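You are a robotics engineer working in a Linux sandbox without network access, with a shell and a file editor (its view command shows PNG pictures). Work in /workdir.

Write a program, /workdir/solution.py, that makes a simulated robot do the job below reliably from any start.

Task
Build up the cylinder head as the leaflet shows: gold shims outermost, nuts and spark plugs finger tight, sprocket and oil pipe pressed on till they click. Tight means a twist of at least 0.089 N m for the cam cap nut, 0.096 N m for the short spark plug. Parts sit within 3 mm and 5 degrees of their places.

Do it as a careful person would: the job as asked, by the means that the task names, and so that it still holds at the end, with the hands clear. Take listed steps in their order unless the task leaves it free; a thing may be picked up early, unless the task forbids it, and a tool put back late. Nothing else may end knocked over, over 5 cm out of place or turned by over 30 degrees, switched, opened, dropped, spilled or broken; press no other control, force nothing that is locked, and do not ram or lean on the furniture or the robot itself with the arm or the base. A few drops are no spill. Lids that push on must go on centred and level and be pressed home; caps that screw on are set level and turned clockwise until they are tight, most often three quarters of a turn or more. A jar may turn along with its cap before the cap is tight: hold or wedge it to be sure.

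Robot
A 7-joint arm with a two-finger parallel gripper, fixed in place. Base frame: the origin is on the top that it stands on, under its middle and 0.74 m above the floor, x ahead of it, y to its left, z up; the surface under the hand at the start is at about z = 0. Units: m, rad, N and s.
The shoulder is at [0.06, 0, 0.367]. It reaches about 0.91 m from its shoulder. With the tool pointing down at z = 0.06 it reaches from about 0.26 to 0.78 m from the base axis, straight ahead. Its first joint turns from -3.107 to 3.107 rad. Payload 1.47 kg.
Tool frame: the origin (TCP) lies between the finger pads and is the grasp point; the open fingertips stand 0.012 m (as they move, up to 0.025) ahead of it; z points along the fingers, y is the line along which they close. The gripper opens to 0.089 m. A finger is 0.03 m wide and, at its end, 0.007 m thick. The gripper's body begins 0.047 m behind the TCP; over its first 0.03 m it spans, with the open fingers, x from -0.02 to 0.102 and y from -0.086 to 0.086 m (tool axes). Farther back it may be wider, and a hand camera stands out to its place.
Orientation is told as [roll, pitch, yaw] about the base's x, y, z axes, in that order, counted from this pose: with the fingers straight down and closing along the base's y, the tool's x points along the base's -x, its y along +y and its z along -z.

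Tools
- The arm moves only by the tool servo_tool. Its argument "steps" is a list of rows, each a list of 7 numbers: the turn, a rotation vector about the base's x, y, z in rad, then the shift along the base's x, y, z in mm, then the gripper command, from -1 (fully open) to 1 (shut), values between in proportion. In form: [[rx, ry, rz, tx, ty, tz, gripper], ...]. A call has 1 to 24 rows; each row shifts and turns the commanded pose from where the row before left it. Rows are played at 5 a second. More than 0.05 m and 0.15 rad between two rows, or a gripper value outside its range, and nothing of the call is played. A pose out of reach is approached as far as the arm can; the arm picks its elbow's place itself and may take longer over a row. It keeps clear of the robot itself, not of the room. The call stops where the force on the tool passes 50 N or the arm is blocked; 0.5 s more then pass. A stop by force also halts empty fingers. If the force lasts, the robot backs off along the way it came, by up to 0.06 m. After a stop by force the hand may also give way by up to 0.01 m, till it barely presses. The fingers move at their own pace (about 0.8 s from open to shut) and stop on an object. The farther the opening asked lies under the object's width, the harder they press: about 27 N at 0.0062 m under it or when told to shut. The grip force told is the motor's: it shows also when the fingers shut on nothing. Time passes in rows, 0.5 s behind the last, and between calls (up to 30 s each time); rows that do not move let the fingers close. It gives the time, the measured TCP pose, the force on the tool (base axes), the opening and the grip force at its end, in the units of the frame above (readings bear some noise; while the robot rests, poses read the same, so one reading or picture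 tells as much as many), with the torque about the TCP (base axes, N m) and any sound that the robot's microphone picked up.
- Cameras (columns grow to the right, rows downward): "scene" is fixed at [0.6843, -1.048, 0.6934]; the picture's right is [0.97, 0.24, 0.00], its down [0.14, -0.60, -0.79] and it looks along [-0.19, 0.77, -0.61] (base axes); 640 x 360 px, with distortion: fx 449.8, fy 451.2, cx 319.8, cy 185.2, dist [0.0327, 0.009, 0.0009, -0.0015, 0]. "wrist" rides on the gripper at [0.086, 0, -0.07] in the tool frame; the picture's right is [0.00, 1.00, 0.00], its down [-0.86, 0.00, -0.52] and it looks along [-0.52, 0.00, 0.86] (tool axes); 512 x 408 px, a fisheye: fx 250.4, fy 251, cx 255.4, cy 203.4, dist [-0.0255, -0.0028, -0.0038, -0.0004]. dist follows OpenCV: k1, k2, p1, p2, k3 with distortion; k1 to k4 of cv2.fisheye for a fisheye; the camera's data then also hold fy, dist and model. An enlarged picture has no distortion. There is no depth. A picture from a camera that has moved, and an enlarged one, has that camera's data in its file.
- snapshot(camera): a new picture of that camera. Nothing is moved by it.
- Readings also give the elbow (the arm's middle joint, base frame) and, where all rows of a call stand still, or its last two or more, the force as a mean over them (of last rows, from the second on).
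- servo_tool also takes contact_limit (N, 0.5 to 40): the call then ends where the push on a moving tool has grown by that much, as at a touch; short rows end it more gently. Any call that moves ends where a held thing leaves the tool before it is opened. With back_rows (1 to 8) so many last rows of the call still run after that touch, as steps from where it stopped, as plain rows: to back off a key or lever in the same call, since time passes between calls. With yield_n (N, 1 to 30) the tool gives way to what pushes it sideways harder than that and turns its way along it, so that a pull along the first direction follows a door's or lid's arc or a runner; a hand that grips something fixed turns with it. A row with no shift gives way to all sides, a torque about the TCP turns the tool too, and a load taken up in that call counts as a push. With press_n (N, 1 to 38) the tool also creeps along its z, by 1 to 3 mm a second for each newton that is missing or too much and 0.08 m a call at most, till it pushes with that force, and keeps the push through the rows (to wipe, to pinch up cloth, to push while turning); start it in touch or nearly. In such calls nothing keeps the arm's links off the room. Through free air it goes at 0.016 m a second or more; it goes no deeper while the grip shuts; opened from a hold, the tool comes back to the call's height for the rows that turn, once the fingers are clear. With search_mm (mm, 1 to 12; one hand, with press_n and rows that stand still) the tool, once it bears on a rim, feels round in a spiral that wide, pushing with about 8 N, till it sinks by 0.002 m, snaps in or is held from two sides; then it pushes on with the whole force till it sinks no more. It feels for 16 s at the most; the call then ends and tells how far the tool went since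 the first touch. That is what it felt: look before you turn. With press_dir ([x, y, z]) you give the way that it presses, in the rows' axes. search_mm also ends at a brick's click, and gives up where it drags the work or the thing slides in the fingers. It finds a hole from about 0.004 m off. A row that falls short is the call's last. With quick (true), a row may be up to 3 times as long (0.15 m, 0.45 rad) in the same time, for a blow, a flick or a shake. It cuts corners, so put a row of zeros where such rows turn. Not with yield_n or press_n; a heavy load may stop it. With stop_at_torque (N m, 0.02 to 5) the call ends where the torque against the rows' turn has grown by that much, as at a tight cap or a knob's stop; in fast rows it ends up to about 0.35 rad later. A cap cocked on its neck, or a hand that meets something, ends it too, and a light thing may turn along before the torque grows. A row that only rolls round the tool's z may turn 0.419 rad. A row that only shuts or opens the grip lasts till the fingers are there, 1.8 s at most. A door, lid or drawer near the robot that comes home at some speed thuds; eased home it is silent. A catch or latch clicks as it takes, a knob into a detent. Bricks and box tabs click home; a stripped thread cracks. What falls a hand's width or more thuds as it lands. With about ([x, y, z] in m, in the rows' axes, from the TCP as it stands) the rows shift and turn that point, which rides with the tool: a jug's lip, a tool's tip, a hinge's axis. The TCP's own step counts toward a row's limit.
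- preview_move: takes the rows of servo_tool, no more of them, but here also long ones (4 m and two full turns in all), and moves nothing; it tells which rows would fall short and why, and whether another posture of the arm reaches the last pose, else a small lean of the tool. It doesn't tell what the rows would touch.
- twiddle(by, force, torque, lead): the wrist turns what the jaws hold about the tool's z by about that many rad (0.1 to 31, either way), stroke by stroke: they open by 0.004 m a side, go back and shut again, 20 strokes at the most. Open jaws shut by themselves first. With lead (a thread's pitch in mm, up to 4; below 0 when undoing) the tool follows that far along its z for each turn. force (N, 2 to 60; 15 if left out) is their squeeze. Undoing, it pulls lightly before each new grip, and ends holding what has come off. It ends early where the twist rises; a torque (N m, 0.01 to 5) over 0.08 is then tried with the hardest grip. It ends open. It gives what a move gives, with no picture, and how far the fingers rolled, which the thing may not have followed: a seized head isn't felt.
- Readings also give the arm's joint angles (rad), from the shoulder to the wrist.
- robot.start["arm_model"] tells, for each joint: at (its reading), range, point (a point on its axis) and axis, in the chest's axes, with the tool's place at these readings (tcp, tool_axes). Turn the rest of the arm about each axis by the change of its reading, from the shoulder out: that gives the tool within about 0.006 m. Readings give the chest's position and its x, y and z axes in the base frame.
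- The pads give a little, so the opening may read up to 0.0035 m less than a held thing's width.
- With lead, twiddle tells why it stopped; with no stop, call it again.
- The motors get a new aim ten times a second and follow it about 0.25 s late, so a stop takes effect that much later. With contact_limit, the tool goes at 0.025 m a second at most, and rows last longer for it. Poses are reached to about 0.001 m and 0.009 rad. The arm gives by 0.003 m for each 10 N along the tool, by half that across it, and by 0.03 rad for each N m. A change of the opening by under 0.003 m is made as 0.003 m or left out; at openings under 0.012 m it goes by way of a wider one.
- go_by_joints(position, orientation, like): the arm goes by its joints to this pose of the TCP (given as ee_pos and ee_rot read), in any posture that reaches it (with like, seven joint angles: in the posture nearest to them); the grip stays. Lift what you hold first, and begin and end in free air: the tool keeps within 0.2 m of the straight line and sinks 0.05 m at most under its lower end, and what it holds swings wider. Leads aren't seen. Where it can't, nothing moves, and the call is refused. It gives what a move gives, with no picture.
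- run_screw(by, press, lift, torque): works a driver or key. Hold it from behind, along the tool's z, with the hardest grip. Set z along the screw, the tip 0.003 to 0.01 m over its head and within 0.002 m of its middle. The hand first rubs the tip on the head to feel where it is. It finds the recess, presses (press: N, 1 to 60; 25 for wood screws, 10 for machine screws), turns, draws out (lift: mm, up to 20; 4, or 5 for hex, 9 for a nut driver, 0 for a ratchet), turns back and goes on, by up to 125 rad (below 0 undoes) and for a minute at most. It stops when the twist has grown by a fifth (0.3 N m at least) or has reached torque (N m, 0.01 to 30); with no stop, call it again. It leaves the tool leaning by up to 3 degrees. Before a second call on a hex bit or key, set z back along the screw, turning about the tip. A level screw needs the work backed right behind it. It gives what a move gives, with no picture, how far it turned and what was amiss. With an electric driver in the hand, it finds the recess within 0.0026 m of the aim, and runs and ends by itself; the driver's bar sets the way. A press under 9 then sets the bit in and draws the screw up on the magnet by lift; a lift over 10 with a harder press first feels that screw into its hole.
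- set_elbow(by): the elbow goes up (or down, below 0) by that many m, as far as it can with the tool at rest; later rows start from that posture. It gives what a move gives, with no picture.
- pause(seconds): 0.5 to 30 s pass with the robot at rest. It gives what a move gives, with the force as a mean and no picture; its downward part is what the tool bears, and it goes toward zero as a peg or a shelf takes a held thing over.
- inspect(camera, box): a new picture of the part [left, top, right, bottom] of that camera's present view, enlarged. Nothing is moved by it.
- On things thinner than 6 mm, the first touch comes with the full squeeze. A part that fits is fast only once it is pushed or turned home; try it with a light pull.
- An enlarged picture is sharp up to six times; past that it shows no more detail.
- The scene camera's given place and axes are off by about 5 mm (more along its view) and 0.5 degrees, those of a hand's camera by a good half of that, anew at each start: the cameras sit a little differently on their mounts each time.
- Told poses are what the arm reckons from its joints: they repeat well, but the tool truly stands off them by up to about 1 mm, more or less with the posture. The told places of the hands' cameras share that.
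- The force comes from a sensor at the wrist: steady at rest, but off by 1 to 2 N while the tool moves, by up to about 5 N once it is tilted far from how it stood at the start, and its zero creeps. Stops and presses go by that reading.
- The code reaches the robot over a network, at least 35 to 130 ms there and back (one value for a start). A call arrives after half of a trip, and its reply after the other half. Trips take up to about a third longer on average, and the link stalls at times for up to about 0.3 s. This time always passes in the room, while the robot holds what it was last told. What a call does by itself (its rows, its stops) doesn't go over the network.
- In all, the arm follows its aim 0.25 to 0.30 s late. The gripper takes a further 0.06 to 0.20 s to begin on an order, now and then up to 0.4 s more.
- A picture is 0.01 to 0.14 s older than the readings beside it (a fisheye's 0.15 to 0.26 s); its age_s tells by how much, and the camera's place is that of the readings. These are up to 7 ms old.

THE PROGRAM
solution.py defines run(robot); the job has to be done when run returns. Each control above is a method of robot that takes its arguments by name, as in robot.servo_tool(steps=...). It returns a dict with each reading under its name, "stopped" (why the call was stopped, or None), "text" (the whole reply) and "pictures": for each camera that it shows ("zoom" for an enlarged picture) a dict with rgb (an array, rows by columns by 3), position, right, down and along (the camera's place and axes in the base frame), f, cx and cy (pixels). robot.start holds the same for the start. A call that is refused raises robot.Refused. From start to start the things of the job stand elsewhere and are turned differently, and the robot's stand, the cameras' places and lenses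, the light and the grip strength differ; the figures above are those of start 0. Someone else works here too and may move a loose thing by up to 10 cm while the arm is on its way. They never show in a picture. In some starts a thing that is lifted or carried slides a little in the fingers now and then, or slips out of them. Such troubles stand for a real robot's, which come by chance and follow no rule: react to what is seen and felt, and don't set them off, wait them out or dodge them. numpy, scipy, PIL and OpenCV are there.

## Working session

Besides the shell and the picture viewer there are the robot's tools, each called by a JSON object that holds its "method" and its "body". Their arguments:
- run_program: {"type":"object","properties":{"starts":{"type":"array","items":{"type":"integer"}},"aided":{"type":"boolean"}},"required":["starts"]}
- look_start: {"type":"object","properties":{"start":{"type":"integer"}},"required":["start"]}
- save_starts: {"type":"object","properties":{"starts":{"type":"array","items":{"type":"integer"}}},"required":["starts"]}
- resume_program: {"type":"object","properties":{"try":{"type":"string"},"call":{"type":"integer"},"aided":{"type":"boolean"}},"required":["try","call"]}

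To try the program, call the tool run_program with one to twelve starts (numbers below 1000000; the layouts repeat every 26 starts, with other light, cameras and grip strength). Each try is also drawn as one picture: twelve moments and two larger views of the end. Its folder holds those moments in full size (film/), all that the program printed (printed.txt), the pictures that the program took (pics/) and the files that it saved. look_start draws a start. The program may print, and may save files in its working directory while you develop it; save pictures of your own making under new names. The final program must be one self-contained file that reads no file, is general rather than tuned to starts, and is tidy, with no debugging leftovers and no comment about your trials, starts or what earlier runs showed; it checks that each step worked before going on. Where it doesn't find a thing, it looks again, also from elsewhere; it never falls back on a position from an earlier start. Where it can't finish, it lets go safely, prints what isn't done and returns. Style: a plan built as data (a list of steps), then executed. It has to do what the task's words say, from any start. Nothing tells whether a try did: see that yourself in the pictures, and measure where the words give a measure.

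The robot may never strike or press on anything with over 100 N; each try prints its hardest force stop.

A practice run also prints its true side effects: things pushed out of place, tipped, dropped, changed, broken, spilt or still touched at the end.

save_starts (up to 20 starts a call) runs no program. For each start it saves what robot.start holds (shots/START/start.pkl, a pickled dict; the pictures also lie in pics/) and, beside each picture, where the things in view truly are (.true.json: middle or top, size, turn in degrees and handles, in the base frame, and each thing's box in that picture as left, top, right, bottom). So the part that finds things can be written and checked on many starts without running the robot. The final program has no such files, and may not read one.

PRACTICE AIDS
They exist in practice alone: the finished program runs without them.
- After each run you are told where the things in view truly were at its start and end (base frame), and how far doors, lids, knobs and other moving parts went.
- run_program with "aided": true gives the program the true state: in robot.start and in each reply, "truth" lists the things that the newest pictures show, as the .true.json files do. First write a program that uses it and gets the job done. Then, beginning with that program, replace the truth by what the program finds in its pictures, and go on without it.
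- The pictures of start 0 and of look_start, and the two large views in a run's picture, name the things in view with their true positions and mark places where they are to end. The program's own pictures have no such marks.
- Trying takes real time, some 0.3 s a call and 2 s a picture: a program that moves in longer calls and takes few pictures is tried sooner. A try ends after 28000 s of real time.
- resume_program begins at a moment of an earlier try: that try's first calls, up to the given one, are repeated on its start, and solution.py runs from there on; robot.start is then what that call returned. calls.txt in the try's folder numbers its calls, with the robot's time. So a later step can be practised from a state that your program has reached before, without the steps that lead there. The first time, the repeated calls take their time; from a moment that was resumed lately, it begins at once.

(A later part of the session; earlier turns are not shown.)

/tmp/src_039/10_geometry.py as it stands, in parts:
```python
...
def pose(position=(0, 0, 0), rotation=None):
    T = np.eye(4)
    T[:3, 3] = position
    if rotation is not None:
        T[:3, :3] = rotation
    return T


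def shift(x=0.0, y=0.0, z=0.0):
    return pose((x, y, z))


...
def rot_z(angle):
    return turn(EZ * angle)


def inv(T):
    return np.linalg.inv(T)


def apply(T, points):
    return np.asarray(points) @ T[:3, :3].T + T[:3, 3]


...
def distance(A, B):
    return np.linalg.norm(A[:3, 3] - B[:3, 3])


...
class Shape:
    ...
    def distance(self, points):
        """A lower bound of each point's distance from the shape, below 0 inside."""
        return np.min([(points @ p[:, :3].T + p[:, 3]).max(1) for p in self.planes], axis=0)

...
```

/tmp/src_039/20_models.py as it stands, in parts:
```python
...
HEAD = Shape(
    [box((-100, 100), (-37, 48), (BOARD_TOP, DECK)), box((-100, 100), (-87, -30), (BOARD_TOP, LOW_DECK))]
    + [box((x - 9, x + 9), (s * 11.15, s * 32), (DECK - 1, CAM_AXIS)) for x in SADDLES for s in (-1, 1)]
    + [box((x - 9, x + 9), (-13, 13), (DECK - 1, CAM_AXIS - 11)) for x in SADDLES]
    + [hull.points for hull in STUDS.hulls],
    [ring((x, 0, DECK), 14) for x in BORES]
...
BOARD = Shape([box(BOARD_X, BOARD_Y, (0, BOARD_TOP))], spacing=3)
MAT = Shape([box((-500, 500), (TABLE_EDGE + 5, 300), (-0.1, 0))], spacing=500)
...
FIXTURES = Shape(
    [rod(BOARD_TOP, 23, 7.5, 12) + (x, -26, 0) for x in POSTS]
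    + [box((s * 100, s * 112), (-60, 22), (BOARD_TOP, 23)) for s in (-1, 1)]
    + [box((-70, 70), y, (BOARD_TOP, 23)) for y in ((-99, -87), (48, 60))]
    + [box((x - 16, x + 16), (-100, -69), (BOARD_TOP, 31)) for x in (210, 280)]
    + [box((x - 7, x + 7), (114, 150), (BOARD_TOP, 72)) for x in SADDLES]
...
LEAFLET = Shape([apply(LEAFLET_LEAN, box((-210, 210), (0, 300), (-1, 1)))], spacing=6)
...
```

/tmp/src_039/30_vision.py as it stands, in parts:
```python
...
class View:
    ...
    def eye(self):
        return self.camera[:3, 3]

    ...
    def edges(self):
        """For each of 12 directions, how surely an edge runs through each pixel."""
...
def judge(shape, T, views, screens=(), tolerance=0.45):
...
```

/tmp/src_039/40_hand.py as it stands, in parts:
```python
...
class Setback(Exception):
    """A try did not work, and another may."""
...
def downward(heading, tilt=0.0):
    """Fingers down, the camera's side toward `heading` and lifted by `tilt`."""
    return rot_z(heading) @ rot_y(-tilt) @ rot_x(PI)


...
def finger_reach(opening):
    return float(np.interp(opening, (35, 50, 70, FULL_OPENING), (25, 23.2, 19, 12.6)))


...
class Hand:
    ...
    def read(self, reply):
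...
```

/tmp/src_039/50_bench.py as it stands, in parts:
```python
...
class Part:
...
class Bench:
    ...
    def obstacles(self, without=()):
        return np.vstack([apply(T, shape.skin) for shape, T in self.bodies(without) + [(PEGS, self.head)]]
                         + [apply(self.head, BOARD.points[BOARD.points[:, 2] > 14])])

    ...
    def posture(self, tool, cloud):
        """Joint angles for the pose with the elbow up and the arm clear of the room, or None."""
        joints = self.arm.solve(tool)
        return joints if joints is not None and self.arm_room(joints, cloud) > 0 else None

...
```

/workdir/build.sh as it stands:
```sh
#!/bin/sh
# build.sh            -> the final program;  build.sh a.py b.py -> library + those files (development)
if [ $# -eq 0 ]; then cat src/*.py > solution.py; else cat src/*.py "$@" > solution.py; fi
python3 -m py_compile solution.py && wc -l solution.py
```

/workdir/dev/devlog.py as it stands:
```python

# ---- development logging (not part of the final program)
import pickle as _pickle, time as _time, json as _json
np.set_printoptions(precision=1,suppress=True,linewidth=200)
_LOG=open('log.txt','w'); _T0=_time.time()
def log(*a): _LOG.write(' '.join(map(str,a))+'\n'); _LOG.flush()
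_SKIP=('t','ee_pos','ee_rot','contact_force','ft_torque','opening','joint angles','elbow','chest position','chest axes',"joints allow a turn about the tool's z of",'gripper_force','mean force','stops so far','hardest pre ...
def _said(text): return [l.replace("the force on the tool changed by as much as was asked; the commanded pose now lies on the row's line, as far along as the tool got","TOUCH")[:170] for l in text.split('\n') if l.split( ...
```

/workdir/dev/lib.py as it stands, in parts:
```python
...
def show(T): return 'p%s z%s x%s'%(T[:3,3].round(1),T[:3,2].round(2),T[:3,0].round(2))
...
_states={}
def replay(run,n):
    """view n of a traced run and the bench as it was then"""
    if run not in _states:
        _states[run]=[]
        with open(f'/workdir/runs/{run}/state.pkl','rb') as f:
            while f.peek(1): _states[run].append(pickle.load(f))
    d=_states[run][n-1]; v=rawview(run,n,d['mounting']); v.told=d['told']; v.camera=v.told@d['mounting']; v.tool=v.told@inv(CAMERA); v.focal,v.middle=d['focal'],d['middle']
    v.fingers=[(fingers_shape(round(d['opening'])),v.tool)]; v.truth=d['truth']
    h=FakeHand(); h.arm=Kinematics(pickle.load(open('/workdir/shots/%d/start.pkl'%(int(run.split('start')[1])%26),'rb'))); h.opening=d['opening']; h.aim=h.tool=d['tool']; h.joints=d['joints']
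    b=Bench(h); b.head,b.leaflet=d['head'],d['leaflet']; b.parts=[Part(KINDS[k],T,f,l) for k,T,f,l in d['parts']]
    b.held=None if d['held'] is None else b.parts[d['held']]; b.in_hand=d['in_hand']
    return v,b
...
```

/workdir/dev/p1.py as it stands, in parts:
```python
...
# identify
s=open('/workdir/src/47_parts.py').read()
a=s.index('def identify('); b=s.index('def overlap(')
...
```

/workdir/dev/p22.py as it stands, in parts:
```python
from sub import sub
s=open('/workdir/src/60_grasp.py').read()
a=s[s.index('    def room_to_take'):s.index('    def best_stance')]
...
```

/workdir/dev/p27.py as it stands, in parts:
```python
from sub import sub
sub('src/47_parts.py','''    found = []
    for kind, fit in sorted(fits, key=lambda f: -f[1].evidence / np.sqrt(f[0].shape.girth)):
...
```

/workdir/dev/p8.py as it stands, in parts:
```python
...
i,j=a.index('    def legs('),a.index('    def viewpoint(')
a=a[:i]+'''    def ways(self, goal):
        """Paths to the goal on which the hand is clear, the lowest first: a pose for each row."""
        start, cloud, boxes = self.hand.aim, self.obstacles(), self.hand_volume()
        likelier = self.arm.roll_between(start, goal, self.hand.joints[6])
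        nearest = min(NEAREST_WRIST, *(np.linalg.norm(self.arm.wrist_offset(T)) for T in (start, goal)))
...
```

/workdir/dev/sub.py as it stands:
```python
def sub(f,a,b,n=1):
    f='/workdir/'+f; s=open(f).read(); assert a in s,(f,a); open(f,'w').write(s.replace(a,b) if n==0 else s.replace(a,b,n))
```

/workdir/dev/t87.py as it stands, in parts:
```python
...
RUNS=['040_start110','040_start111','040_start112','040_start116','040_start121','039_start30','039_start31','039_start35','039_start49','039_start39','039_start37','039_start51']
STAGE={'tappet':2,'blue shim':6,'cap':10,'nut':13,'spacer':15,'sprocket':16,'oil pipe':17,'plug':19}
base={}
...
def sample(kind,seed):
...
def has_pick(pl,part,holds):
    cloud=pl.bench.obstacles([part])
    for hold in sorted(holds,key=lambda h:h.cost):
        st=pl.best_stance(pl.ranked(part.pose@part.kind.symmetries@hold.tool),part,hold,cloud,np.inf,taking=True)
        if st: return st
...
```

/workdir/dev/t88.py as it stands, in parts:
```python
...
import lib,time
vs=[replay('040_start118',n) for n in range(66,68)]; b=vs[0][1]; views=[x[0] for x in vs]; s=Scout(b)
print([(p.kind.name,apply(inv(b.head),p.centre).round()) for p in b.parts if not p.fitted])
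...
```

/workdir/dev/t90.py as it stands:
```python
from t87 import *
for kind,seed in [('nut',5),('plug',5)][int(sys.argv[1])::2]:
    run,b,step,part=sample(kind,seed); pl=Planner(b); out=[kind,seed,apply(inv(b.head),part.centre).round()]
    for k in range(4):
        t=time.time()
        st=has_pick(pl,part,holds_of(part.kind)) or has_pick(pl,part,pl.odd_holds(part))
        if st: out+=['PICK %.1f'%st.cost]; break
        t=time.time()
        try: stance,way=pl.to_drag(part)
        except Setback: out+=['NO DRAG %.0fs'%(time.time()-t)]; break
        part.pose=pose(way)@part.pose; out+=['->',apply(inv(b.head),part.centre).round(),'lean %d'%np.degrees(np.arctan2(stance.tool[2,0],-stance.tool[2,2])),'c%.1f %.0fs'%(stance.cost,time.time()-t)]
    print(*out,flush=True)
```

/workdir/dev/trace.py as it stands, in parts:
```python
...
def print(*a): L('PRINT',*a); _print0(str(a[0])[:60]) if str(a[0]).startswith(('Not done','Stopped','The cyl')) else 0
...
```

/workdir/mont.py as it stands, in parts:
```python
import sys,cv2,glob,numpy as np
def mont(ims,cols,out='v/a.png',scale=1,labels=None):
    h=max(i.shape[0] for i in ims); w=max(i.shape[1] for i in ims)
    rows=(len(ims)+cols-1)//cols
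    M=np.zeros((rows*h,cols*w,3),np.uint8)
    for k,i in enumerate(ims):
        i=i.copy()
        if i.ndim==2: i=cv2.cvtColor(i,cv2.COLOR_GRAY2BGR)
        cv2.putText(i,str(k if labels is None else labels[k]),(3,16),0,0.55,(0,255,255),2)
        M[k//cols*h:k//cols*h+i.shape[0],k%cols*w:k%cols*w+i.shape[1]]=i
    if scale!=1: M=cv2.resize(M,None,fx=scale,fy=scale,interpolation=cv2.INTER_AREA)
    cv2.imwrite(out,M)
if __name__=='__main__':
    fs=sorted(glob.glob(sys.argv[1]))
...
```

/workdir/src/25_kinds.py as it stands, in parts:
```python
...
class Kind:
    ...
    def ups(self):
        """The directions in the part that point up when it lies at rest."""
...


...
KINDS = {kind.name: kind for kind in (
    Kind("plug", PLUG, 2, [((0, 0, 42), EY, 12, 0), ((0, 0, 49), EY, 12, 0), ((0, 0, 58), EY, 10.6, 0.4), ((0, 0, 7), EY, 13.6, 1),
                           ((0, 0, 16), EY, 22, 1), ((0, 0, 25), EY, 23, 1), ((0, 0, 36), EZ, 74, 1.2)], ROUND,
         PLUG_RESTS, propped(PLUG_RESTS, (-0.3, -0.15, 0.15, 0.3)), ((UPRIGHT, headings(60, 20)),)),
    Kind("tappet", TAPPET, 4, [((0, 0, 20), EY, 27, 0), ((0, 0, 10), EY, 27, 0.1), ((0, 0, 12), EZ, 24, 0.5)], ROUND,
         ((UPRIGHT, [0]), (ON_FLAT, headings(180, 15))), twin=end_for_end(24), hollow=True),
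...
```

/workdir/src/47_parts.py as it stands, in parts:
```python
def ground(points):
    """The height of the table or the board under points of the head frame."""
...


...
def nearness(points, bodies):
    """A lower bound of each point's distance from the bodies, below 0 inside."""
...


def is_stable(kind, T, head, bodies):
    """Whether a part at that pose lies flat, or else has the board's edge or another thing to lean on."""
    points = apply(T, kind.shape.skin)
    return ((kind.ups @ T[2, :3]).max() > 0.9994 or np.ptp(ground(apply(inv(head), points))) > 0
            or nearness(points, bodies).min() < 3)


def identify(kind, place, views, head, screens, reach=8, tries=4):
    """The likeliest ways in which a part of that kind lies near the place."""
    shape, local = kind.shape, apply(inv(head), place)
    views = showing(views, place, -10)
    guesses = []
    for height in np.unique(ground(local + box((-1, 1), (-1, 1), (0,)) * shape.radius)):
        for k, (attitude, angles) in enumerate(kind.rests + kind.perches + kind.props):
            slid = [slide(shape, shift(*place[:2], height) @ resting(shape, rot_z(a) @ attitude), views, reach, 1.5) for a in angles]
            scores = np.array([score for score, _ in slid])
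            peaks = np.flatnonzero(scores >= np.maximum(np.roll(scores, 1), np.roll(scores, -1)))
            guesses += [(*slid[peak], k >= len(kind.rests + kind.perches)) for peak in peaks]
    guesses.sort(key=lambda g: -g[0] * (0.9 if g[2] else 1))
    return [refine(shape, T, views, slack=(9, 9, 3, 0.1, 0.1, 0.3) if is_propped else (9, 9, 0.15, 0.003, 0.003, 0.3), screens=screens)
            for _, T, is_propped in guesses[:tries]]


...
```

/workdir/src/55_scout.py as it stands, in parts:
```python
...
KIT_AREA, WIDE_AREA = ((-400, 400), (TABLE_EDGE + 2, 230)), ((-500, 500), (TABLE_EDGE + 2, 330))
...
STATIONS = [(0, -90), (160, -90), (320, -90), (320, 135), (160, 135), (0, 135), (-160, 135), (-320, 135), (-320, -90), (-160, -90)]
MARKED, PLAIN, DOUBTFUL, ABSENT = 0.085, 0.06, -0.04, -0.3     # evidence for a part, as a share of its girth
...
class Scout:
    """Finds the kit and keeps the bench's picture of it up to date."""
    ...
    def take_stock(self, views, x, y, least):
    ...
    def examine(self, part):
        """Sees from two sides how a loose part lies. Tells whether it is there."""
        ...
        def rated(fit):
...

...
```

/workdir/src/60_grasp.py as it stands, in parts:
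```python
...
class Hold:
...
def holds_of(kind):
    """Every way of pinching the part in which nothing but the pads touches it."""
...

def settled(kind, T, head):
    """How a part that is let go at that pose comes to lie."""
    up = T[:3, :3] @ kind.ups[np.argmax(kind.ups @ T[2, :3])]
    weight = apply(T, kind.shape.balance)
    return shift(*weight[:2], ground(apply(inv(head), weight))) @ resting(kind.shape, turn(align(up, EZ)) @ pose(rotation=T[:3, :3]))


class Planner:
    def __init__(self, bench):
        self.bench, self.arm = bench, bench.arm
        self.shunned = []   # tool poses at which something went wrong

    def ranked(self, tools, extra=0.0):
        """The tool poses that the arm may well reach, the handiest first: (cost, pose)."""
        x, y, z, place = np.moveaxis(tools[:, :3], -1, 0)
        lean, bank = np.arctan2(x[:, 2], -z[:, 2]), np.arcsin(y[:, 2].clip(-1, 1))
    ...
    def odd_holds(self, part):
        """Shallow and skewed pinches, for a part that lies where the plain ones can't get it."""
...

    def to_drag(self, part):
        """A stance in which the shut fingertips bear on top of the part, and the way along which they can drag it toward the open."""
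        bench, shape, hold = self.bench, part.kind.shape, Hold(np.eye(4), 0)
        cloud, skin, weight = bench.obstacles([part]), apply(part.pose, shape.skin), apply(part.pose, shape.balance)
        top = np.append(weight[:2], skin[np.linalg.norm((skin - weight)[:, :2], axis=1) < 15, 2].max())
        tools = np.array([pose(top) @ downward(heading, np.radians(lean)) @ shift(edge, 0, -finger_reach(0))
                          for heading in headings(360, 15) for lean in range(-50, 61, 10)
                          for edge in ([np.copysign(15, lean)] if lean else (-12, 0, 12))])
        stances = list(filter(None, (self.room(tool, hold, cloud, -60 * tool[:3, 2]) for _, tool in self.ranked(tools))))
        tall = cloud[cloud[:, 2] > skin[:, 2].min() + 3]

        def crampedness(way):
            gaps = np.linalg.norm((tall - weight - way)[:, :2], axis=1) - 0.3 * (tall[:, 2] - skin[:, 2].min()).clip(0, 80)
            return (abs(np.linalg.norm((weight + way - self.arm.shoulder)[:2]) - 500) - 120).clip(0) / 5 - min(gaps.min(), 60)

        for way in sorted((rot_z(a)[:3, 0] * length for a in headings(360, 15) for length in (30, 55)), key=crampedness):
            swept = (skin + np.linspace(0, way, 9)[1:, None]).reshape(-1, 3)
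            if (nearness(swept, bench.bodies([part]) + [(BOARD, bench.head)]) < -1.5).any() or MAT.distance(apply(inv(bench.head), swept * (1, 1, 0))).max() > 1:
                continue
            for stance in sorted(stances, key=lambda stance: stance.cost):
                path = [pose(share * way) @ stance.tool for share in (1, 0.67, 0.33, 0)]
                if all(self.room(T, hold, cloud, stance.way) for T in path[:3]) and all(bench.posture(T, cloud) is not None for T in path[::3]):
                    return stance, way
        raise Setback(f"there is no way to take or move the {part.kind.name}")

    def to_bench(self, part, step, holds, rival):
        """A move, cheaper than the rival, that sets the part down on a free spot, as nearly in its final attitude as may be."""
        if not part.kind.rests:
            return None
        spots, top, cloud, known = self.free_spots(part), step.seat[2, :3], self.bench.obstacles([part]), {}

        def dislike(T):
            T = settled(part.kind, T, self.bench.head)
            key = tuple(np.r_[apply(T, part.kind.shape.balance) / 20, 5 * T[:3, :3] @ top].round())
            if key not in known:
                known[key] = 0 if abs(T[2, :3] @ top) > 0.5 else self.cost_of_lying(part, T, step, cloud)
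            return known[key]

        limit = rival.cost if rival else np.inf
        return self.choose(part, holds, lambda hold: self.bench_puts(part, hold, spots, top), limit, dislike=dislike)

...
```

```bash
cd /workdir/dev; cat > p28.py <<'EOF'
from sub import sub
s=open('/workdir/src/60_grasp.py').read()
a=s.index('    def to_drag(self, part):'); b=s.index('    def to_bench(self, part, step, holds, rival):')
s=s[:a]+'''    def to_drag(self, part):
        """A stance in which the shut fingertips bear on top of the part, and the way along which they can drag it."""
        bench, shape, hold = self.bench, part.kind.shape, Hold(np.eye(4), 0)
        cloud, skin, weight = bench.obstacles([part]), apply(part.pose, shape.skin), apply(part.pose, shape.balance)
        top = np.append(weight[:2], skin[np.linalg.norm((skin - weight)[:, :2], axis=1) < 15, 2].max())
        tools = np.array([pose(top) @ downward(heading, np.radians(lean)) @ shift(edge, 0, -finger_reach(0))
                          for heading in headings(360, 15) for lean in range(-50, 61, 10)
                          for edge in ([np.copysign(15, lean)] if lean else (-12, 0, 12))])
        stances = filter(None, (self.room(tool, hold, cloud, -60 * tool[:3, 2]) for _, tool in self.ranked(tools)))
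        for way, stance in itertools.product(self.ways_to_open(part, skin, cloud), sorted(stances, key=lambda stance: stance.cost)):
            path = [pose(share * way) @ stance.tool for share in (1, 0.67, 0.33, 0)]
            if all(self.room(T, hold, cloud, stance.way) for T in path) and all(bench.posture(T, cloud) is not None for T in path[::3]):
                return stance, way
        raise Setback(f"there is no way to take or move the {part.kind.name}")

    def ways_to_open(self, part, skin, cloud):
        """Level ways along which the part can slide, first those that end in the open, in easy reach and away from edges."""
        bench, bodies, ways = self.bench, self.bench.bodies([part]) + [(BOARD, self.bench.head)], []
        heights = cloud[:, 2] - skin[:, 2].min()
        for way in (rot_z(a)[:3, 0] * length for a in headings(360, 15) for length in (30, 55)):
            swept = (skin + np.linspace(0, way, 9)[1:, None]).reshape(-1, 3)
            end, local = part.centre + way, apply(inv(bench.head), skin + 1.2 * way)
            if nearness(swept, bodies).min() > -1.5 and MAT.distance(local * (1, 1, 0)).max() < 1:
                room = (np.linalg.norm((cloud - end)[:, :2], axis=1) - 0.3 * heights.clip(0, 80))[heights > 3].min()
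                falls = ground(local).min() < ground(apply(inv(bench.head), part.centre))
                strain = (abs(np.linalg.norm((end - self.arm.shoulder)[:2]) - 500) - 120).clip(0) / 5
                ways.append((strain + 40 * falls + (-135 - local[:, 1].min()).clip(0) - min(room, 60), way))
        return [way for _, way in sorted(ways, key=lambda rated: rated[0])]

'''+s[b:]
open('/workdir/src/60_grasp.py','w').write(s)
EOF
python3 p28.py; python3 t90.py 0; python3 t90.py 1; cat > t92.py <<'EOF'
from t87 import *
for kind in sys.argv[3:]:
    kind=kind.replace('_',' '); t0=time.time(); n=0
    for seed in range(int(sys.argv[1]),int(sys.argv[2])):
        run,b,step,part=sample(kind,seed); pl=Planner(b); out=[kind,seed,apply(inv(b.head),part.centre).round(),'z%.1f'%part.pose[2,2],'r%.0f'%np.linalg.norm((part.centre-b.arm.shoulder)[:2])]
        c=apply(inv(b.head),part.centre)
        if kind in('tappet','blue shim') and abs(c[0])<80 and c[1]>105: continue
        for k in range(4):
            st=has_pick(pl,part,holds_of(part.kind)) or has_pick(pl,part,pl.odd_holds(part))
            if st: out+=['PICK %.1f'%st.cost]; break
            try: stance,way=pl.to_drag(part)
            except Setback: out+=['NO DRAG']; break
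            part.pose=pose(way)@part.pose; out+=['->',apply(inv(b.head),part.centre).round()]
        if k or not st: print(*out,flush=True)
    print('==',kind,'%.0fs'%(time.time()-t0),flush=True)
EOF
export OMP_NUM_THREADS=1 OPENBLAS_NUM_THREADS=1
(timeout 500 python3 t92.py 100 150 sprocket oil_pipe  blue_shim > /tmp/a.txt 2>&1 &) ; timeout 500 python3 t92.py 100 190 plug nut  > /tmp/b.txt 2>&1; sleep 5; cat /tmp/a.txt /tmp/b.txt
```

```text
nut 5 [128.  -0.  21.] -> [142.  53.  21.] lean 40 c0.2 3s PICK 1.3
plug 5 [124.   8.  25.] -> [172.  36.  25.] lean 59 c0.2 6s PICK 0.5
sprocket 103 [143. -45.  22.] z1.0 r718 -> [142. -75.  22.] PICK 3.3
== sprocket 75s
oil pipe 103 [140. -45.  21.] z0.0 r716 NO DRAG
== plug 98s
nut 133 [ 84. -94.  21.] z0.0 r714 -> [ 113. -102.   21.] PICK 0.7
nut 137 [120.  -2.  21.] z0.0 r637 -> [148.  46.  21.] PICK 3.1
== nut 275s
```

```bash
cd /workdir/dev; cat > t93.py <<'EOF'
from lib import *
import lib
_e=edge_support
def es(shape,T,*a,**k):
    f=_e(shape,T,*a,**k); j=judge(shape,T,a[0],a[1]); print('   z%.2f h%.1f ev %.2f es %.2f m %.2f'%(T[2,2],apply(T,shape.centre)[2],j.evidence/shape.girth,f.evidence/shape.girth,f.match)); return f
lib.edge_support=es
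for n in (68,70,72,76):
    vs=[replay('040_start118',k) for k in (n,n+1)]; b=vs[0][1]; views=[x[0] for x in vs]
    b.parts=[p for p in b.parts if not (p.kind.name=='plug' and p.pose[2,2]>.9)]
    part=[p for p in b.parts if p.kind.name=='blue shim' and not p.fitted][0]
    it=iter(views); b.look=lambda *a,**k: next(it)
    print(Scout(b).examine(part), show(inv(b.head)@part.pose))
EOF
python3 t93.py
```

```text
   z0.92 h21.8 ev 0.58 es 0.54 m 0.82
   z1.00 h17.0 ev 0.63 es 0.45 m 0.75
   z0.94 h19.0 ev 0.69 es 0.59 m 0.86
   z0.93 h19.1 ev 0.71 es 0.63 m 0.89
   z0.92 h20.4 ev 0.71 es 0.60 m 0.87
   z0.96 h21.0 ev 0.64 es 0.62 m 0.88
True p[-124.1  -21.7   17.3] z[ 0.25 -0.29  0.93] x[ 0.59 -0.72 -0.38]
   z0.90 h20.5 ev 0.62 es 0.56 m 0.85
   z1.00 h17.0 ev 0.63 es 0.64 m 0.90
   z0.94 h20.9 ev 0.66 es 0.55 m 0.83
   z0.92 h19.4 ev 0.64 es 0.51 m 0.80
   z0.93 h21.8 ev 0.62 es 0.52 m 0.81
   z0.93 h19.2 ev 0.70 es 0.61 m 0.87
   z0.92 h19.6 ev 0.69 es 0.62 m 0.88
   z0.95 h20.4 ev 0.64 es 0.64 m 0.90
   z0.95 h21.0 ev 0.57 es 0.46 m 0.75
True p[-124.1  -21.9   17.3] z[ 0.35 -0.09  0.93] x[ 0.91 -0.18 -0.36]
   z0.91 h20.0 ev 0.67 es 0.58 m 0.86
   z1.00 h17.0 ev 0.65 es 0.73 m 0.97
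   z0.92 h18.8 ev 0.70 es 0.63 m 0.89
   z0.93 h21.3 ev 0.64 es 0.54 m 0.82
   z0.93 h19.3 ev 0.64 es 0.55 m 0.83
   z0.94 h20.4 ev 0.66 es 0.53 m 0.82
   z0.91 h19.8 ev 0.69 es 0.60 m 0.87
   z0.92 h19.6 ev 0.67 es 0.58 m 0.86
   z0.96 h20.5 ev 0.63 es 0.60 m 0.87
True p[-123.5  -21.8   15. ] z[-0. -0.  1.] x[ 0.03 -1.   -0.  ]
   z1.00 h17.1 ev 0.66 es 0.48 m 0.77
   z1.00 h17.0 ev 0.66 es 0.47 m 0.77
   z0.95 h18.5 ev 0.70 es 0.59 m 0.86
   z0.91 h19.0 ev 0.68 es 0.62 m 0.89
   z0.96 h20.4 ev 0.61 es 0.60 m 0.86
True p[-124.   -21.8   17.2] z[ 0.3  -0.29  0.91] x[ 0.61 -0.67 -0.41]
```

```bash
cd /workdir/dev; python3 - <<'EOF'
from sub import sub
sub('src/47_parts.py','''            or nearness(points, bodies).min() < 3)''','''            or ((nearness(points, bodies) < 3) & (points[:, 2] > points[:, 2].min() + 6)).any())''')
EOF
python3 t93.py | grep True; cat > t94.py <<'EOF'
from lib import *
import lib,time,os,re
# first survey of recent runs, again
for run in sys.argv[1:]:
    ns=[int(os.path.basename(f)[:3]) for f in sorted(glob.glob(f'/workdir/runs/{run}/ov/*_stock.jpg'))]; ns=[n for n in ns if n<=16]
    vs=[replay(run,n) for n in ns]; b=replay(run,17)[1]; old=[p for p in b.parts if not p.kind.homes]; b.parts=[p for p in b.parts if p.kind.homes]
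    views=[v for v,_ in vs]; drop=[]; k=0
    for i,(u,v) in enumerate(STATIONS):
        k+=1
        if v>0 and abs(u)<200: drop.append(k); k+=1
    views=[v for i,v in enumerate(views) if i not in drop]
    Scout(b).take_stock(views,*KIT_AREA,DOUBTFUL); new=[p for p in b.parts if not p.kind.homes]
    d=lambda A,B:[(p.kind.name,apply(inv(b.head),p.centre).round()) for p in A if not any(q.kind is p.kind and np.linalg.norm(q.centre-p.centre)<3 for q in B)]
    print(run,len(views),len(old),len(new),'gone',d(old,new),'new',d(new,old),flush=True); lib._states.clear()
EOF
export OMP_NUM_THREADS=1 OPENBLAS_NUM_THREADS=1
(timeout 400 python3 t94.py 040_start110 040_start111 040_start112 040_start116 040_start118 040_start121 039_start41 > /tmp/a.txt 2>&1 &) ; timeout 400 python3 t94.py 040_start122 039_start30 039_start31 039_start35 039_start49 039_start39 039_start37  > /tmp/b.txt 2>&1; sleep 8; cat /tmp/a.txt /tmp/b.txt
```

```text
True p[-124.1  -21.7   17.3] z[ 0.25 -0.29  0.93] x[ 0.59 -0.72 -0.38]
True p[-123.8  -21.6   17.8] z[-0.03 -0.4   0.92] x[-0.05 -0.91 -0.4 ]
True p[-123.5  -21.8   15. ] z[-0. -0.  1.] x[ 0.03 -1.   -0.  ]
True p[-124.   -21.8   17.2] z[ 0.3  -0.29  0.91] x[ 0.61 -0.67 -0.41]
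040_start110 10 11 11 gone [] new []
040_start111 10 12 12 gone [] new []
040_start112 10 12 12 gone [] new []
040_start116 10 11 11 gone [] new []
040_start118 10 11 11 gone [] new []
040_start121 10 12 12 gone [] new []
039_start41 10 12 12 gone [] new []
040_start122 10 12 12 gone [] new []
039_start30 10 12 12 gone [] new []
039_start31 10 12 12 gone [] new []
039_start35 10 12 12 gone [] new []
039_start49 10 10 10 gone [] new []
039_start39 10 12 12 gone [] new []
039_start37 10 12 12 gone [] new []
```

```bash
cd /workdir/dev; python3 - <<'EOF'
from sub import sub
s=open('/workdir/src/60_grasp.py').read()
a=s.index('def settled('); b=s.index('class Planner:')
settled=s[a:b]; open('/workdir/src/60_grasp.py','w').write(s[:a]+s[b:])
s=open('/workdir/src/47_parts.py').read()
a=s.index('def is_stable('); b=s.index('def identify(')
s=s[:a]+settled+'''def is_stable(kind, T, head, bodies):
    """Whether a part at that pose lies flat, or else is kept from doing so by the board's edge or another thing."""
    return ((kind.ups @ T[2, :3]).max() > 0.9994 or np.ptp(ground(apply(inv(head) @ T, kind.shape.skin))) > 0
            or nearness(apply(settled(kind, T, head), kind.shape.skin), bodies).min() < -0.5)


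'''+s[b:]
open('/workdir/src/47_parts.py','w').write(s)
EOF
python3 t93.py | grep True; cat > t95.py <<'EOF'
from lib import *
import lib,os,re
# old examines of propped parts: would the new stability rule reject them?
for d in sorted(glob.glob('/workdir/runs/0[34][0-9]_start*')):
    run=os.path.basename(d)
    if not os.path.exists(d+'/state.pkl'): continue
    ns=[int(os.path.basename(f)[:3]) for f in sorted(glob.glob(d+'/ov/*_track.jpg'))]
    try: replay(run,1)
    except Exception: continue
    seen=set()
    for n in ns:
        st=lib._states[run][n-1]; head=st['head']
        parts=[Part(KINDS[k],T,f,l) for k,T,f,l in st['parts']]
        for p in parts:
            if p.fitted or not p.looks or (p.kind.ups@p.pose[2,:3]).max()>0.9994 or p.kind.name in('sprocket','oil pipe'): continue
            key=(p.kind.name,*(p.centre/8).round())
            if key in seen: continue
            seen.add(key); bodies=[(HEAD,head),(FIXTURES,head),(LEAFLET,st['leaflet'])]+[(q.kind.shape,q.pose) for q in parts if q is not p]
            pts=apply(p.pose,p.kind.shape.skin); old=np.ptp(ground(apply(inv(head),pts)))>0 or nearness(pts,bodies).min()<3
            new=is_stable(p.kind,p.pose,head,bodies)
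            if old!=new: print(run,n,p.kind.name,apply(inv(head),p.centre).round(),'tilt %.0f'%np.degrees(np.arccos((p.kind.ups@p.pose[2,:3]).max())),old,new)
    lib._states.clear()
EOF
python3 t95.py
```

```text
True p[-124.6  -21.4   15. ] z[ 0. -0.  1.] x[-0. -1. -0.]
True p[-124.3  -21.5   15. ] z[-0. -0.  1.] x[-0.03 -1.   -0.  ]
True p[-123.5  -21.8   15. ] z[-0. -0.  1.] x[ 0.03 -1.   -0.  ]
True p[-124.5  -21.7   15.1] z[-0. -0.  1.] x[ 0.01 -1.   -0.  ]
032_start5 162 plug [270. -58.  24.] tilt 5 True False
033_start22 83 plug [131. -41.  25.] tilt 2 True False
034_start12 130 plug [285. 117.  25.] tilt 4 True False
034_start14 77 plug [127. -61.  24.] tilt 3 True False
040_start116 159 plug [284. 116.  25.] tilt 4 True False
```

```bash
cd /workdir; cp -r src /tmp/src_042; ./build.sh dev/devlog.py dev/trace.py
```

```text
2525 solution.py
```

{"method": "run_program", "body": {"starts": [124,128,130,131,133,140,146,149]}}

```text
start 124: the program ran to its end; ended at 1647 s after 622 calls; force stops 0; side effects: none; picture: runs/042_start124/film.png
truly, at the start (base frame, m): bucket tappet middle [0.562, -0.217, 0.012], turned -95.0 degrees; gold valve shim middle [0.361, -0.255, 0.025], turned 45.0 degrees; bucket tappet middle [0.637, -0.167, 0.013], turned -133.0 degrees; blue valve shim middle [0.394, -0.221, 0.025], turned 45.0 degrees; bucket tappet middle [0.38, -0.059, 0.027], turned 168.0 degrees; blue valve shim middle [0.46, -0.155, 0.025], turned 45.0 degrees; bucket tappet middle [0.3, -0.072, 0.027], turned 137.0 degrees; gold valve shim middle [0.427, -0.188, 0.025], turned 45.0 degrees; twin camshaft middle [0.478, 0.086, 0.075], turned -128.0 degrees; cam bearing cap middle [0.447, -0.343, 0.009], turned 124.0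 degrees; cam bearing cap middle [0.402, -0.1, 0.025], turned 131.0 degrees; thrust spacer middle [0.714, 0.141, 0.035], turned 135.0 degrees; cam cap nut middle [0.275, -0.243, 0.007], turned 1.0 degrees; cam cap nut middle [0.329, -0.2, 0.022], turned -17.0 degrees; cam cap nut middle [0.476, -0.111, 0.022], turned 121.0 degrees; cam cap nut middle [0.554, 0.109, 0.022], turned -39.0 degrees
truly, at the end (base frame, m): bucket tappet middle [0.502, -0.075, 0.075], turned -6.0 degrees; bucket tappet middle [0.542, -0.036, 0.075], turned -102.0 degrees; blue valve shim middle [0.573, -0.004, 0.088], turned 90.0 degrees; bucket tappet middle [0.573, -0.004, 0.075], turned -162.0 degrees; twin camshaft middle [0.57, -0.007, 0.103], turned -45.0 degrees; cam bearing cap middle [0.592, 0.016, 0.112], turned -135.0 degrees; cam bearing cap middle [0.522, -0.055, 0.112], turned -135.0 degrees; thrust spacer middle [0.634, 0.057, 0.102], turned -46.0 degrees; cam cap nut middle [0.576, 0.031, 0.125], turned 42.0 degrees; cam cap nut middle [0.505, -0.039, 0.125], turned 12.0 degrees; cam cap nut middle [0.609, -0.001, 0.125], turned -16.0 degrees; cam cap nut middle [0.538, -0.072, 0.125], turned -120.0 degrees; cam sprocket middle [0.643, 0.066, 0.103], turned -45.0 degrees; copper oil pipe middle [0.532, 0.005, 0.095], turned 45.0 degrees; short spark plug middle [0.638, -0.03, 0.085], turned -178.0 degrees; short spark plug middle [0.567, -0.101, 0.085], turned 142.0 degrees
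The cylinder head is built up.

start 128: the program ran to its end; ended at 1663 s after 614 calls; force stops 0; side effects: none; picture: runs/042_start128/film.png
truly, at the start (base frame, m): bucket tappet middle [0.313, -0.361, 0.013], turned -91.0 degrees; gold valve shim middle [0.535, -0.525, 0.025], turned 90.0 degrees; bucket tappet middle [0.664, -0.371, 0.013], turned 180.0 degrees; blue valve shim middle [0.535, -0.478, 0.025], turned 90.0 degrees; bucket tappet middle [0.573, -0.466, 0.027], turned 1.0 degrees; blue valve shim middle [0.535, -0.384, 0.025], turned 90.0 degrees; bucket tappet middle [0.319, -0.453, 0.012], turned 166.0 degrees; gold valve shim middle [0.535, -0.431, 0.025], turned 90.0 degrees; twin camshaft middle [0.377, -0.201, 0.075], turned -79.0 degrees; cam bearing cap middle [0.413, -0.183, 0.025], turned 169.0 degrees; cam bearing cap middle [0.642, -0.503, 0.02], turned -144.0 degrees; thrust spacer middle [0.505, 0.005, 0.035], turned -180.0 degrees; cam cap nut middle [0.443, -0.531, 0.022], turned -11.0 degrees; cam cap nut middle [0.485, -0.539, 0.022], turned 75.0 degrees; cam cap nut middle [0.342, -0.201, 0.022], turned -147.0 degrees; cam cap nut middle [0.628, -0.186, 0.022], turned 13.0 degrees
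truly, at the end (base frame, m): bucket tappet middle [0.508, -0.198, 0.075], turned -111.0 degrees; bucket tappet middle [0.508, -0.142, 0.075], turned 48.0 degrees; bucket tappet middle [0.508, -0.242, 0.075], turned -57.0 degrees; bucket tappet middle [0.508, -0.298, 0.075], turned -116.0 degrees; twin camshaft middle [0.508, -0.202, 0.103], turned 0.0 degrees; cam bearing cap middle [0.507, -0.27, 0.112], turned -90.0 degrees; cam bearing cap middle [0.508, -0.17, 0.112], turned -90.0 degrees; thrust spacer middle [0.508, -0.111, 0.102], turned 180.0 degrees; cam cap nut middle [0.485, -0.27, 0.125], turned 71.0 degrees; cam cap nut middle [0.531, -0.27, 0.125], turned 164.0 degrees; cam cap nut middle [0.531, -0.17, 0.125], turned 28.0 degrees; cam cap nut middle [0.485, -0.17, 0.125], turned 87.0 degrees; cam sprocket middle [0.508, -0.099, 0.103], turned 0.0 degrees; copper oil pipe middle [0.473, -0.22, 0.095], turned -90.0 degrees; short spark plug middle [0.572, -0.17, 0.085], turned -23.0 degrees; short spark plug middle [0.572, -0.27, 0.085], turned -54.0 degrees
The cylinder head is built up.

start 130: the program ran to its end; ended at 1647 s after 606 calls; force stops 0; side effects: none; picture: runs/042_start130/film.png
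truly, at the start (base frame, m): bucket tappet middle [0.363, -0.364, 0.027], turned 53.0 degrees; gold valve shim middle [0.485, -0.575, 0.025], turned 90.0 degrees; bucket tappet middle [0.399, -0.431, 0.027], turned -159.0 degrees; blue valve shim middle [0.485, -0.528, 0.025], turned 90.0 degrees; bucket tappet middle [0.6, -0.578, 0.012], turned -180.0 degrees; blue valve shim middle [0.485, -0.434, 0.025], turned 90.0 degrees; bucket tappet middle [0.599, -0.196, 0.012], turned -115.0 degrees; gold valve shim middle [0.485, -0.481, 0.025], turned 90.0 degrees; twin camshaft middle [0.327, -0.251, 0.075], turned -109.0 degrees; cam bearing cap middle [0.32, -0.576, 0.025], turned 58.0 degrees; cam bearing cap middle [0.444, -0.474, 0.025], turned -1.0 degrees; thrust spacer middle [0.455, -0.045, 0.035], turned -180.0 degrees; cam cap nut middle [0.403, -0.584, 0.022], turned 7.0 degrees; cam cap nut middle [0.448, -0.53, 0.022], turned 177.0 degrees; cam cap nut middle [0.36, -0.309, 0.022], turned -101.0 degrees; cam cap nut middle [0.523, -0.399, 0.022], turned -141.0 degrees
truly, at the end (base frame, m): bucket tappet middle [0.458, -0.292, 0.075], turned -20.0 degrees; bucket tappet middle [0.458, -0.348, 0.075], turned 170.0 degrees; bucket tappet middle [0.458, -0.192, 0.075], turned -70.0 degrees; bucket tappet middle [0.458, -0.248, 0.075], turned 178.0 degrees; twin camshaft middle [0.458, -0.252, 0.103], turned -180.0 degrees; cam bearing cap middle [0.458, -0.32, 0.112], turned 90.0 degrees; cam bearing cap middle [0.458, -0.22, 0.112], turned -90.0 degrees; thrust spacer middle [0.458, -0.161, 0.102], turned -180.0 degrees; cam cap nut middle [0.435, -0.32, 0.125], turned 180.0 degrees; cam cap nut middle [0.481, -0.32, 0.125], turned -106.0 degrees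; cam cap nut middle [0.435, -0.22, 0.125], turned 72.0 degrees; cam cap nut middle [0.481, -0.22, 0.125], turned -16.0 degrees; cam sprocket middle [0.458, -0.149, 0.103], turned -180.0 degrees; copper oil pipe middle [0.423, -0.27, 0.095], turned 90.0 degrees; short spark plug middle [0.522, -0.32, 0.085], turned -22.0 degrees; short spark plug middle [0.522, -0.22, 0.085], turned -24.0 degrees
The cylinder head is built up.

start 131: the program ran to its end; ended at 1841 s after 706 calls; force stops 0; side effects: none; picture: runs/042_start131/film.png
truly, at the start (base frame, m): bucket tappet middle [0.395, -0.503, 0.027], turned -99.0 degrees; gold valve shim middle [0.485, -0.575, 0.025], turned 90.0 degrees; bucket tappet middle [0.369, -0.332, 0.027], turned 49.0 degrees; blue valve shim middle [0.485, -0.528, 0.025], turned 90.0 degrees; bucket tappet middle [0.299, -0.379, 0.027], turned -2.0 degrees; blue valve shim middle [0.485, -0.434, 0.025], turned 90.0 degrees; bucket tappet middle [0.583, -0.269, 0.027], turned 125.0 degrees; gold valve shim middle [0.485, -0.481, 0.025], turned 90.0 degrees; twin camshaft middle [0.327, -0.251, 0.075], turned -79.0 degrees; cam bearing cap middle [0.44, -0.428, 0.025], turned -4.0 degrees; cam bearing cap middle [0.313, -0.45, 0.025], turned 8.0 degrees; thrust spacer middle [0.455, -0.045, 0.035], turned -180.0 degrees; cam cap nut middle [0.399, -0.621, 0.007], turned -153.0 degrees; cam cap nut middle [0.438, -0.604, 0.022], turned -146.0 degrees; cam cap nut middle [0.365, -0.402, 0.022], turned 87.0 degrees; cam cap nut middle [0.593, -0.15, 0.007], turned 89.0 degrees
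truly, at the end (base frame, m): bucket tappet middle [0.458, -0.248, 0.075], turned -127.0 degrees; gold valve shim middle [0.458, -0.349, 0.088], turned 61.0 degrees; bucket tappet middle [0.458, -0.192, 0.075], turned -21.0 degrees; bucket tappet middle [0.458, -0.292, 0.075], turned 28.0 degrees; blue valve shim middle [0.458, -0.249, 0.088], turned 45.0 degrees; bucket tappet middle [0.458, -0.348, 0.075], turned 59.0 degrees; twin camshaft middle [0.458, -0.252, 0.103], turned 0.0 degrees; cam bearing cap middle [0.457, -0.22, 0.112], turned 90.0 degrees; cam bearing cap middle [0.458, -0.32, 0.112], turned -90.0 degrees; thrust spacer middle [0.458, -0.162, 0.102], turned -179.0 degrees; cam cap nut middle [0.435, -0.22, 0.125], turned -92.0 degrees; cam cap nut middle [0.481, -0.22, 0.125], turned -46.0 degrees; cam cap nut middle [0.481, -0.32, 0.125], turned 92.0 degrees; cam cap nut middle [0.435, -0.32, 0.125], turned 59.0 degrees; cam sprocket middle [0.457, -0.149, 0.103], turned 0.0 degrees; copper oil pipe middle [0.423, -0.27, 0.095], turned 90.0 degrees
The cylinder head is built up.

start 133: the program ran to its end; ended at 1561 s after 591 calls; force stops 0; side effects: none; picture: runs/042_start133/film.png
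truly, at the start (base frame, m): bucket tappet middle [0.357, -0.443, 0.027], turned 150.0 degrees; gold valve shim middle [0.485, -0.575, 0.025], turned 90.0 degrees; bucket tappet middle [0.347, -0.636, 0.013], turned 180.0 degrees; blue valve shim middle [0.485, -0.528, 0.025], turned 90.0 degrees; bucket tappet middle [0.605, -0.289, 0.012], turned -154.0 degrees; blue valve shim middle [0.485, -0.434, 0.025], turned 90.0 degrees; bucket tappet middle [0.364, -0.325, 0.027], turned 75.0 degrees; gold valve shim middle [0.485, -0.481, 0.025], turned 90.0 degrees; twin camshaft middle [0.327, -0.251, 0.075], turned -77.0 degrees; cam bearing cap middle [0.605, -0.533, 0.017], turned 38.0 degrees; cam bearing cap middle [0.6, -0.397, 0.02], turned -111.0 degrees; thrust spacer middle [0.455, -0.045, 0.035], turned -180.0 degrees; cam cap nut middle [0.388, -0.602, 0.022], turned 44.0 degrees; cam cap nut middle [0.404, -0.546, 0.022], turned 57.0 degrees; cam cap nut middle [0.572, -0.224, 0.022], turned 95.0 degrees; cam cap nut middle [0.291, -0.12, 0.022], turned -38.0 degrees
truly, at the end (base frame, m): bucket tappet middle [0.458, -0.292, 0.075], turned 115.0 degrees; bucket tappet middle [0.458, -0.192, 0.075], turned 110.0 degrees; blue valve shim middle [0.458, -0.292, 0.088], turned 45.0 degrees; bucket tappet middle [0.458, -0.348, 0.075], turned 119.0 degrees; blue valve shim middle [0.458, -0.248, 0.088], turned 45.0 degrees; bucket tappet middle [0.458, -0.248, 0.075], turned -11.0 degrees; gold valve shim middle [0.458, -0.192, 0.088], turned 45.0 degrees; twin camshaft middle [0.458, -0.252, 0.103], turned 0.0 degrees; cam bearing cap middle [0.458, -0.219, 0.112], turned 90.0 degrees; cam bearing cap middle [0.458, -0.32, 0.112], turned -90.0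 degrees; thrust spacer middle [0.458, -0.161, 0.102], turned 0.0 degrees; cam cap nut middle [0.481, -0.22, 0.125], turned 133.0 degrees; cam cap nut middle [0.435, -0.32, 0.125], turned 115.0 degrees; cam cap nut middle [0.435, -0.22, 0.125], turned 132.0 degrees; cam cap nut middle [0.481, -0.32, 0.125], turned 15.0 degrees; cam sprocket middle [0.458, -0.149, 0.103], turned -1.0 degrees
The cylinder head is built up.

start 140: the program ran to its end; ended at 1788 s after 690 calls; force stops 0; side effects: none; picture: runs/042_start140/film.png
truly, at the start (base frame, m): bucket tappet middle [0.738, 0.128, 0.013], turned 141.0 degrees; gold valve shim middle [0.75, -0.064, 0.025], turned 135.0 degrees; bucket tappet middle [0.827, -0.056, 0.012], turned -104.0 degrees; blue valve shim middle [0.716, -0.03, 0.025], turned 135.0 degrees; bucket tappet middle [0.491, 0.037, 0.027], turned -135.0 degrees; blue valve shim middle [0.65, 0.036, 0.025], turned 135.0 degrees; bucket tappet middle [0.533, 0.281, 0.027], turned -85.0 degrees; gold valve shim middle [0.683, 0.003, 0.025], turned 135.0 degrees; twin camshaft middle [0.409, 0.053, 0.075], turned -53.0 degrees; cam bearing cap middle [0.633, -0.145, 0.025], turned 135.0 degrees; cam bearing cap middle [0.554, -0.143, 0.025], turned -115.0 degrees; thrust spacer middle [0.354, 0.29, 0.035], turned -135.0 degrees; cam cap nut middle [0.727, -0.088, 0.022], turned 32.0 degrees; cam cap nut middle [0.692, -0.076, 0.022], turned -56.0 degrees; cam cap nut middle [0.771, 0.053, 0.022], turned -2.0 degrees; cam cap nut middle [0.569, -0.197, 0.007], turned -165.0 degrees
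truly, at the end (base frame, m): bucket tappet middle [0.46, 0.188, 0.075], turned -82.0 degrees; bucket tappet middle [0.57, 0.077, 0.075], turned -116.0 degrees; bucket tappet middle [0.53, 0.117, 0.075], turned -44.0 degrees; twin camshaft middle [0.502, 0.145, 0.103], turned 45.0 degrees; cam bearing cap middle [0.48, 0.168, 0.112], turned 135.0 degrees; cam bearing cap middle [0.551, 0.097, 0.112], turned 135.0 degrees; thrust spacer middle [0.438, 0.21, 0.102], turned 45.0 degrees; cam cap nut middle [0.496, 0.184, 0.125], turned -166.0 degrees; cam cap nut middle [0.534, 0.081, 0.125], turned 30.0 degrees; cam cap nut middle [0.566, 0.113, 0.125], turned 58.0 degrees; cam cap nut middle [0.463, 0.152, 0.125], turned -14.0 degrees; cam sprocket middle [0.43, 0.218, 0.103], turned 44.0 degrees; copper oil pipe middle [0.49, 0.108, 0.095], turned -45.0 degrees; short spark plug middle [0.525, 0.213, 0.085], turned -174.0 degrees; short spark plug middle [0.595, 0.142, 0.085], turned -21.0 degrees; finned head casting middle [0.529, 0.146, 0.071], turned 135.0 degrees
The cylinder head is built up.

start 146: the program ran to its end; ended at 1628 s after 604 calls; force stops 0; side effects: none; picture: runs/042_start146/film.png
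truly, at the start (base frame, m): bucket tappet middle [0.447, 0.122, 0.027], turned 180.0 degrees; gold valve shim middle [0.385, 0.075, 0.025], turned 90.0 degrees; bucket tappet middle [0.195, 0.062, 0.027], turned -64.0 degrees; blue valve shim middle [0.385, 0.122, 0.025], turned 90.0 degrees; bucket tappet middle [0.513, 0.37, 0.013], turned 91.0 degrees; blue valve shim middle [0.385, 0.216, 0.025], turned 90.0 degrees; bucket tappet middle [0.328, 0.199, 0.027], turned -16.0 degrees; gold valve shim middle [0.385, 0.169, 0.025], turned 90.0 degrees; twin camshaft middle [0.227, 0.399, 0.075], turned -179.0 degrees; cam bearing cap middle [0.254, 0.21, 0.025], turned 77.0 degrees; cam bearing cap middle [0.25, 0.491, 0.025], turned 0.0 degrees; thrust spacer middle [0.355, 0.605, 0.035], turned -180.0 degrees; cam cap nut middle [0.279, 0.105, 0.022], turned -163.0 degrees; cam cap nut middle [0.261, 0.072, 0.022], turned 57.0 degrees; cam cap nut middle [0.472, 0.287, 0.022], turned 142.0 degrees; cam cap nut middle [0.279, 0.307, 0.022], turned -99.0 degrees
truly, at the end (base frame, m): bucket tappet middle [0.358, 0.302, 0.075], turned -107.0 degrees; bucket tappet middle [0.358, 0.358, 0.075], turned 177.0 degrees; bucket tappet middle [0.358, 0.458, 0.075], turned -160.0 degrees; bucket tappet middle [0.358, 0.402, 0.075], turned 28.0 degrees; twin camshaft middle [0.358, 0.398, 0.103], turned 0.0 degrees; cam bearing cap middle [0.358, 0.43, 0.112], turned 89.0 degrees; cam bearing cap middle [0.358, 0.33, 0.112], turned -90.0 degrees; thrust spacer middle [0.359, 0.488, 0.102], turned 0.0 degrees; cam cap nut middle [0.381, 0.33, 0.125], turned -91.0 degrees; cam cap nut middle [0.381, 0.43, 0.125], turned 164.0 degrees; cam cap nut middle [0.335,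 0.33, 0.125], turned -92.0 degrees; cam cap nut middle [0.335, 0.43, 0.125], turned -138.0 degrees; cam sprocket middle [0.359, 0.501, 0.103], turned -177.0 degrees; copper oil pipe middle [0.323, 0.38, 0.095], turned 90.0 degrees; short spark plug middle [0.422, 0.329, 0.085], turned -171.0 degrees; short spark plug middle [0.422, 0.429, 0.085], turned 52.0 degrees
The cylinder head is built up.

start 149: the program ran to its end; ended at 1572 s after 573 calls; force stops 0; side effects: none; picture: runs/042_start149/film.png
truly, at the start (base frame, m): bucket tappet middle [0.317, 0.25, 0.027], turned -110.0 degrees; gold valve shim middle [0.435, 0.075, 0.025], turned 90.0 degrees; bucket tappet middle [0.528, 0.28, 0.027], turned 141.0 degrees; blue valve shim middle [0.435, 0.122, 0.025], turned 90.0 degrees; bucket tappet middle [0.555, 0.211, 0.012], turned -60.0 degrees; blue valve shim middle [0.435, 0.216, 0.025], turned 90.0 degrees; bucket tappet middle [0.257, 0.233, 0.027], turned 134.0 degrees; gold valve shim middle [0.435, 0.169, 0.025], turned 90.0 degrees; twin camshaft middle [0.277, 0.399, 0.075], turned -73.0 degrees; cam bearing cap middle [0.216, 0.049, 0.019], turned -79.0 degrees; cam bearing cap middle [0.325, 0.166, 0.025], turned -103.0 degrees; thrust spacer middle [0.405, 0.605, 0.035], turned -180.0 degrees; cam cap nut middle [0.324, 0.09, 0.022], turned -91.0 degrees; cam cap nut middle [0.374, 0.041, 0.022], turned 71.0 degrees; cam cap nut middle [0.518, 0.431, 0.022], turned 146.0 degrees; cam cap nut middle [0.534, 0.32, 0.022], turned -108.0 degrees
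truly, at the end (base frame, m): bucket tappet middle [0.408, 0.458, 0.075], turned -95.0 degrees; gold valve shim middle [0.409, 0.302, 0.088], turned 164.0 degrees; bucket tappet middle [0.408, 0.358, 0.075], turned -159.0 degrees; blue valve shim middle [0.409, 0.358, 0.088], turned 164.0 degrees; bucket tappet middle [0.408, 0.402, 0.075], turned -149.0 degrees; bucket tappet middle [0.408, 0.302, 0.075], turned -179.0 degrees; twin camshaft middle [0.408, 0.398, 0.103], turned 0.0 degrees; cam bearing cap middle [0.408, 0.43, 0.112], turned -90.0 degrees; cam bearing cap middle [0.408, 0.329, 0.112], turned -90.0 degrees; thrust spacer middle [0.408, 0.488, 0.102], turned -1.0 degrees; cam cap nut middle [0.431, 0.33, 0.125], turned 28.0 degrees; cam cap nut middle [0.385, 0.33, 0.125], turned -154.0 degrees; cam cap nut middle [0.385, 0.43, 0.125], turned -77.0 degrees; cam cap nut middle [0.431, 0.43, 0.125], turned -31.0 degrees; cam sprocket middle [0.408, 0.501, 0.103], turned -180.0 degrees; copper oil pipe middle [0.373, 0.38, 0.095], turned 90.0 degrees
The cylinder head is built up.
```

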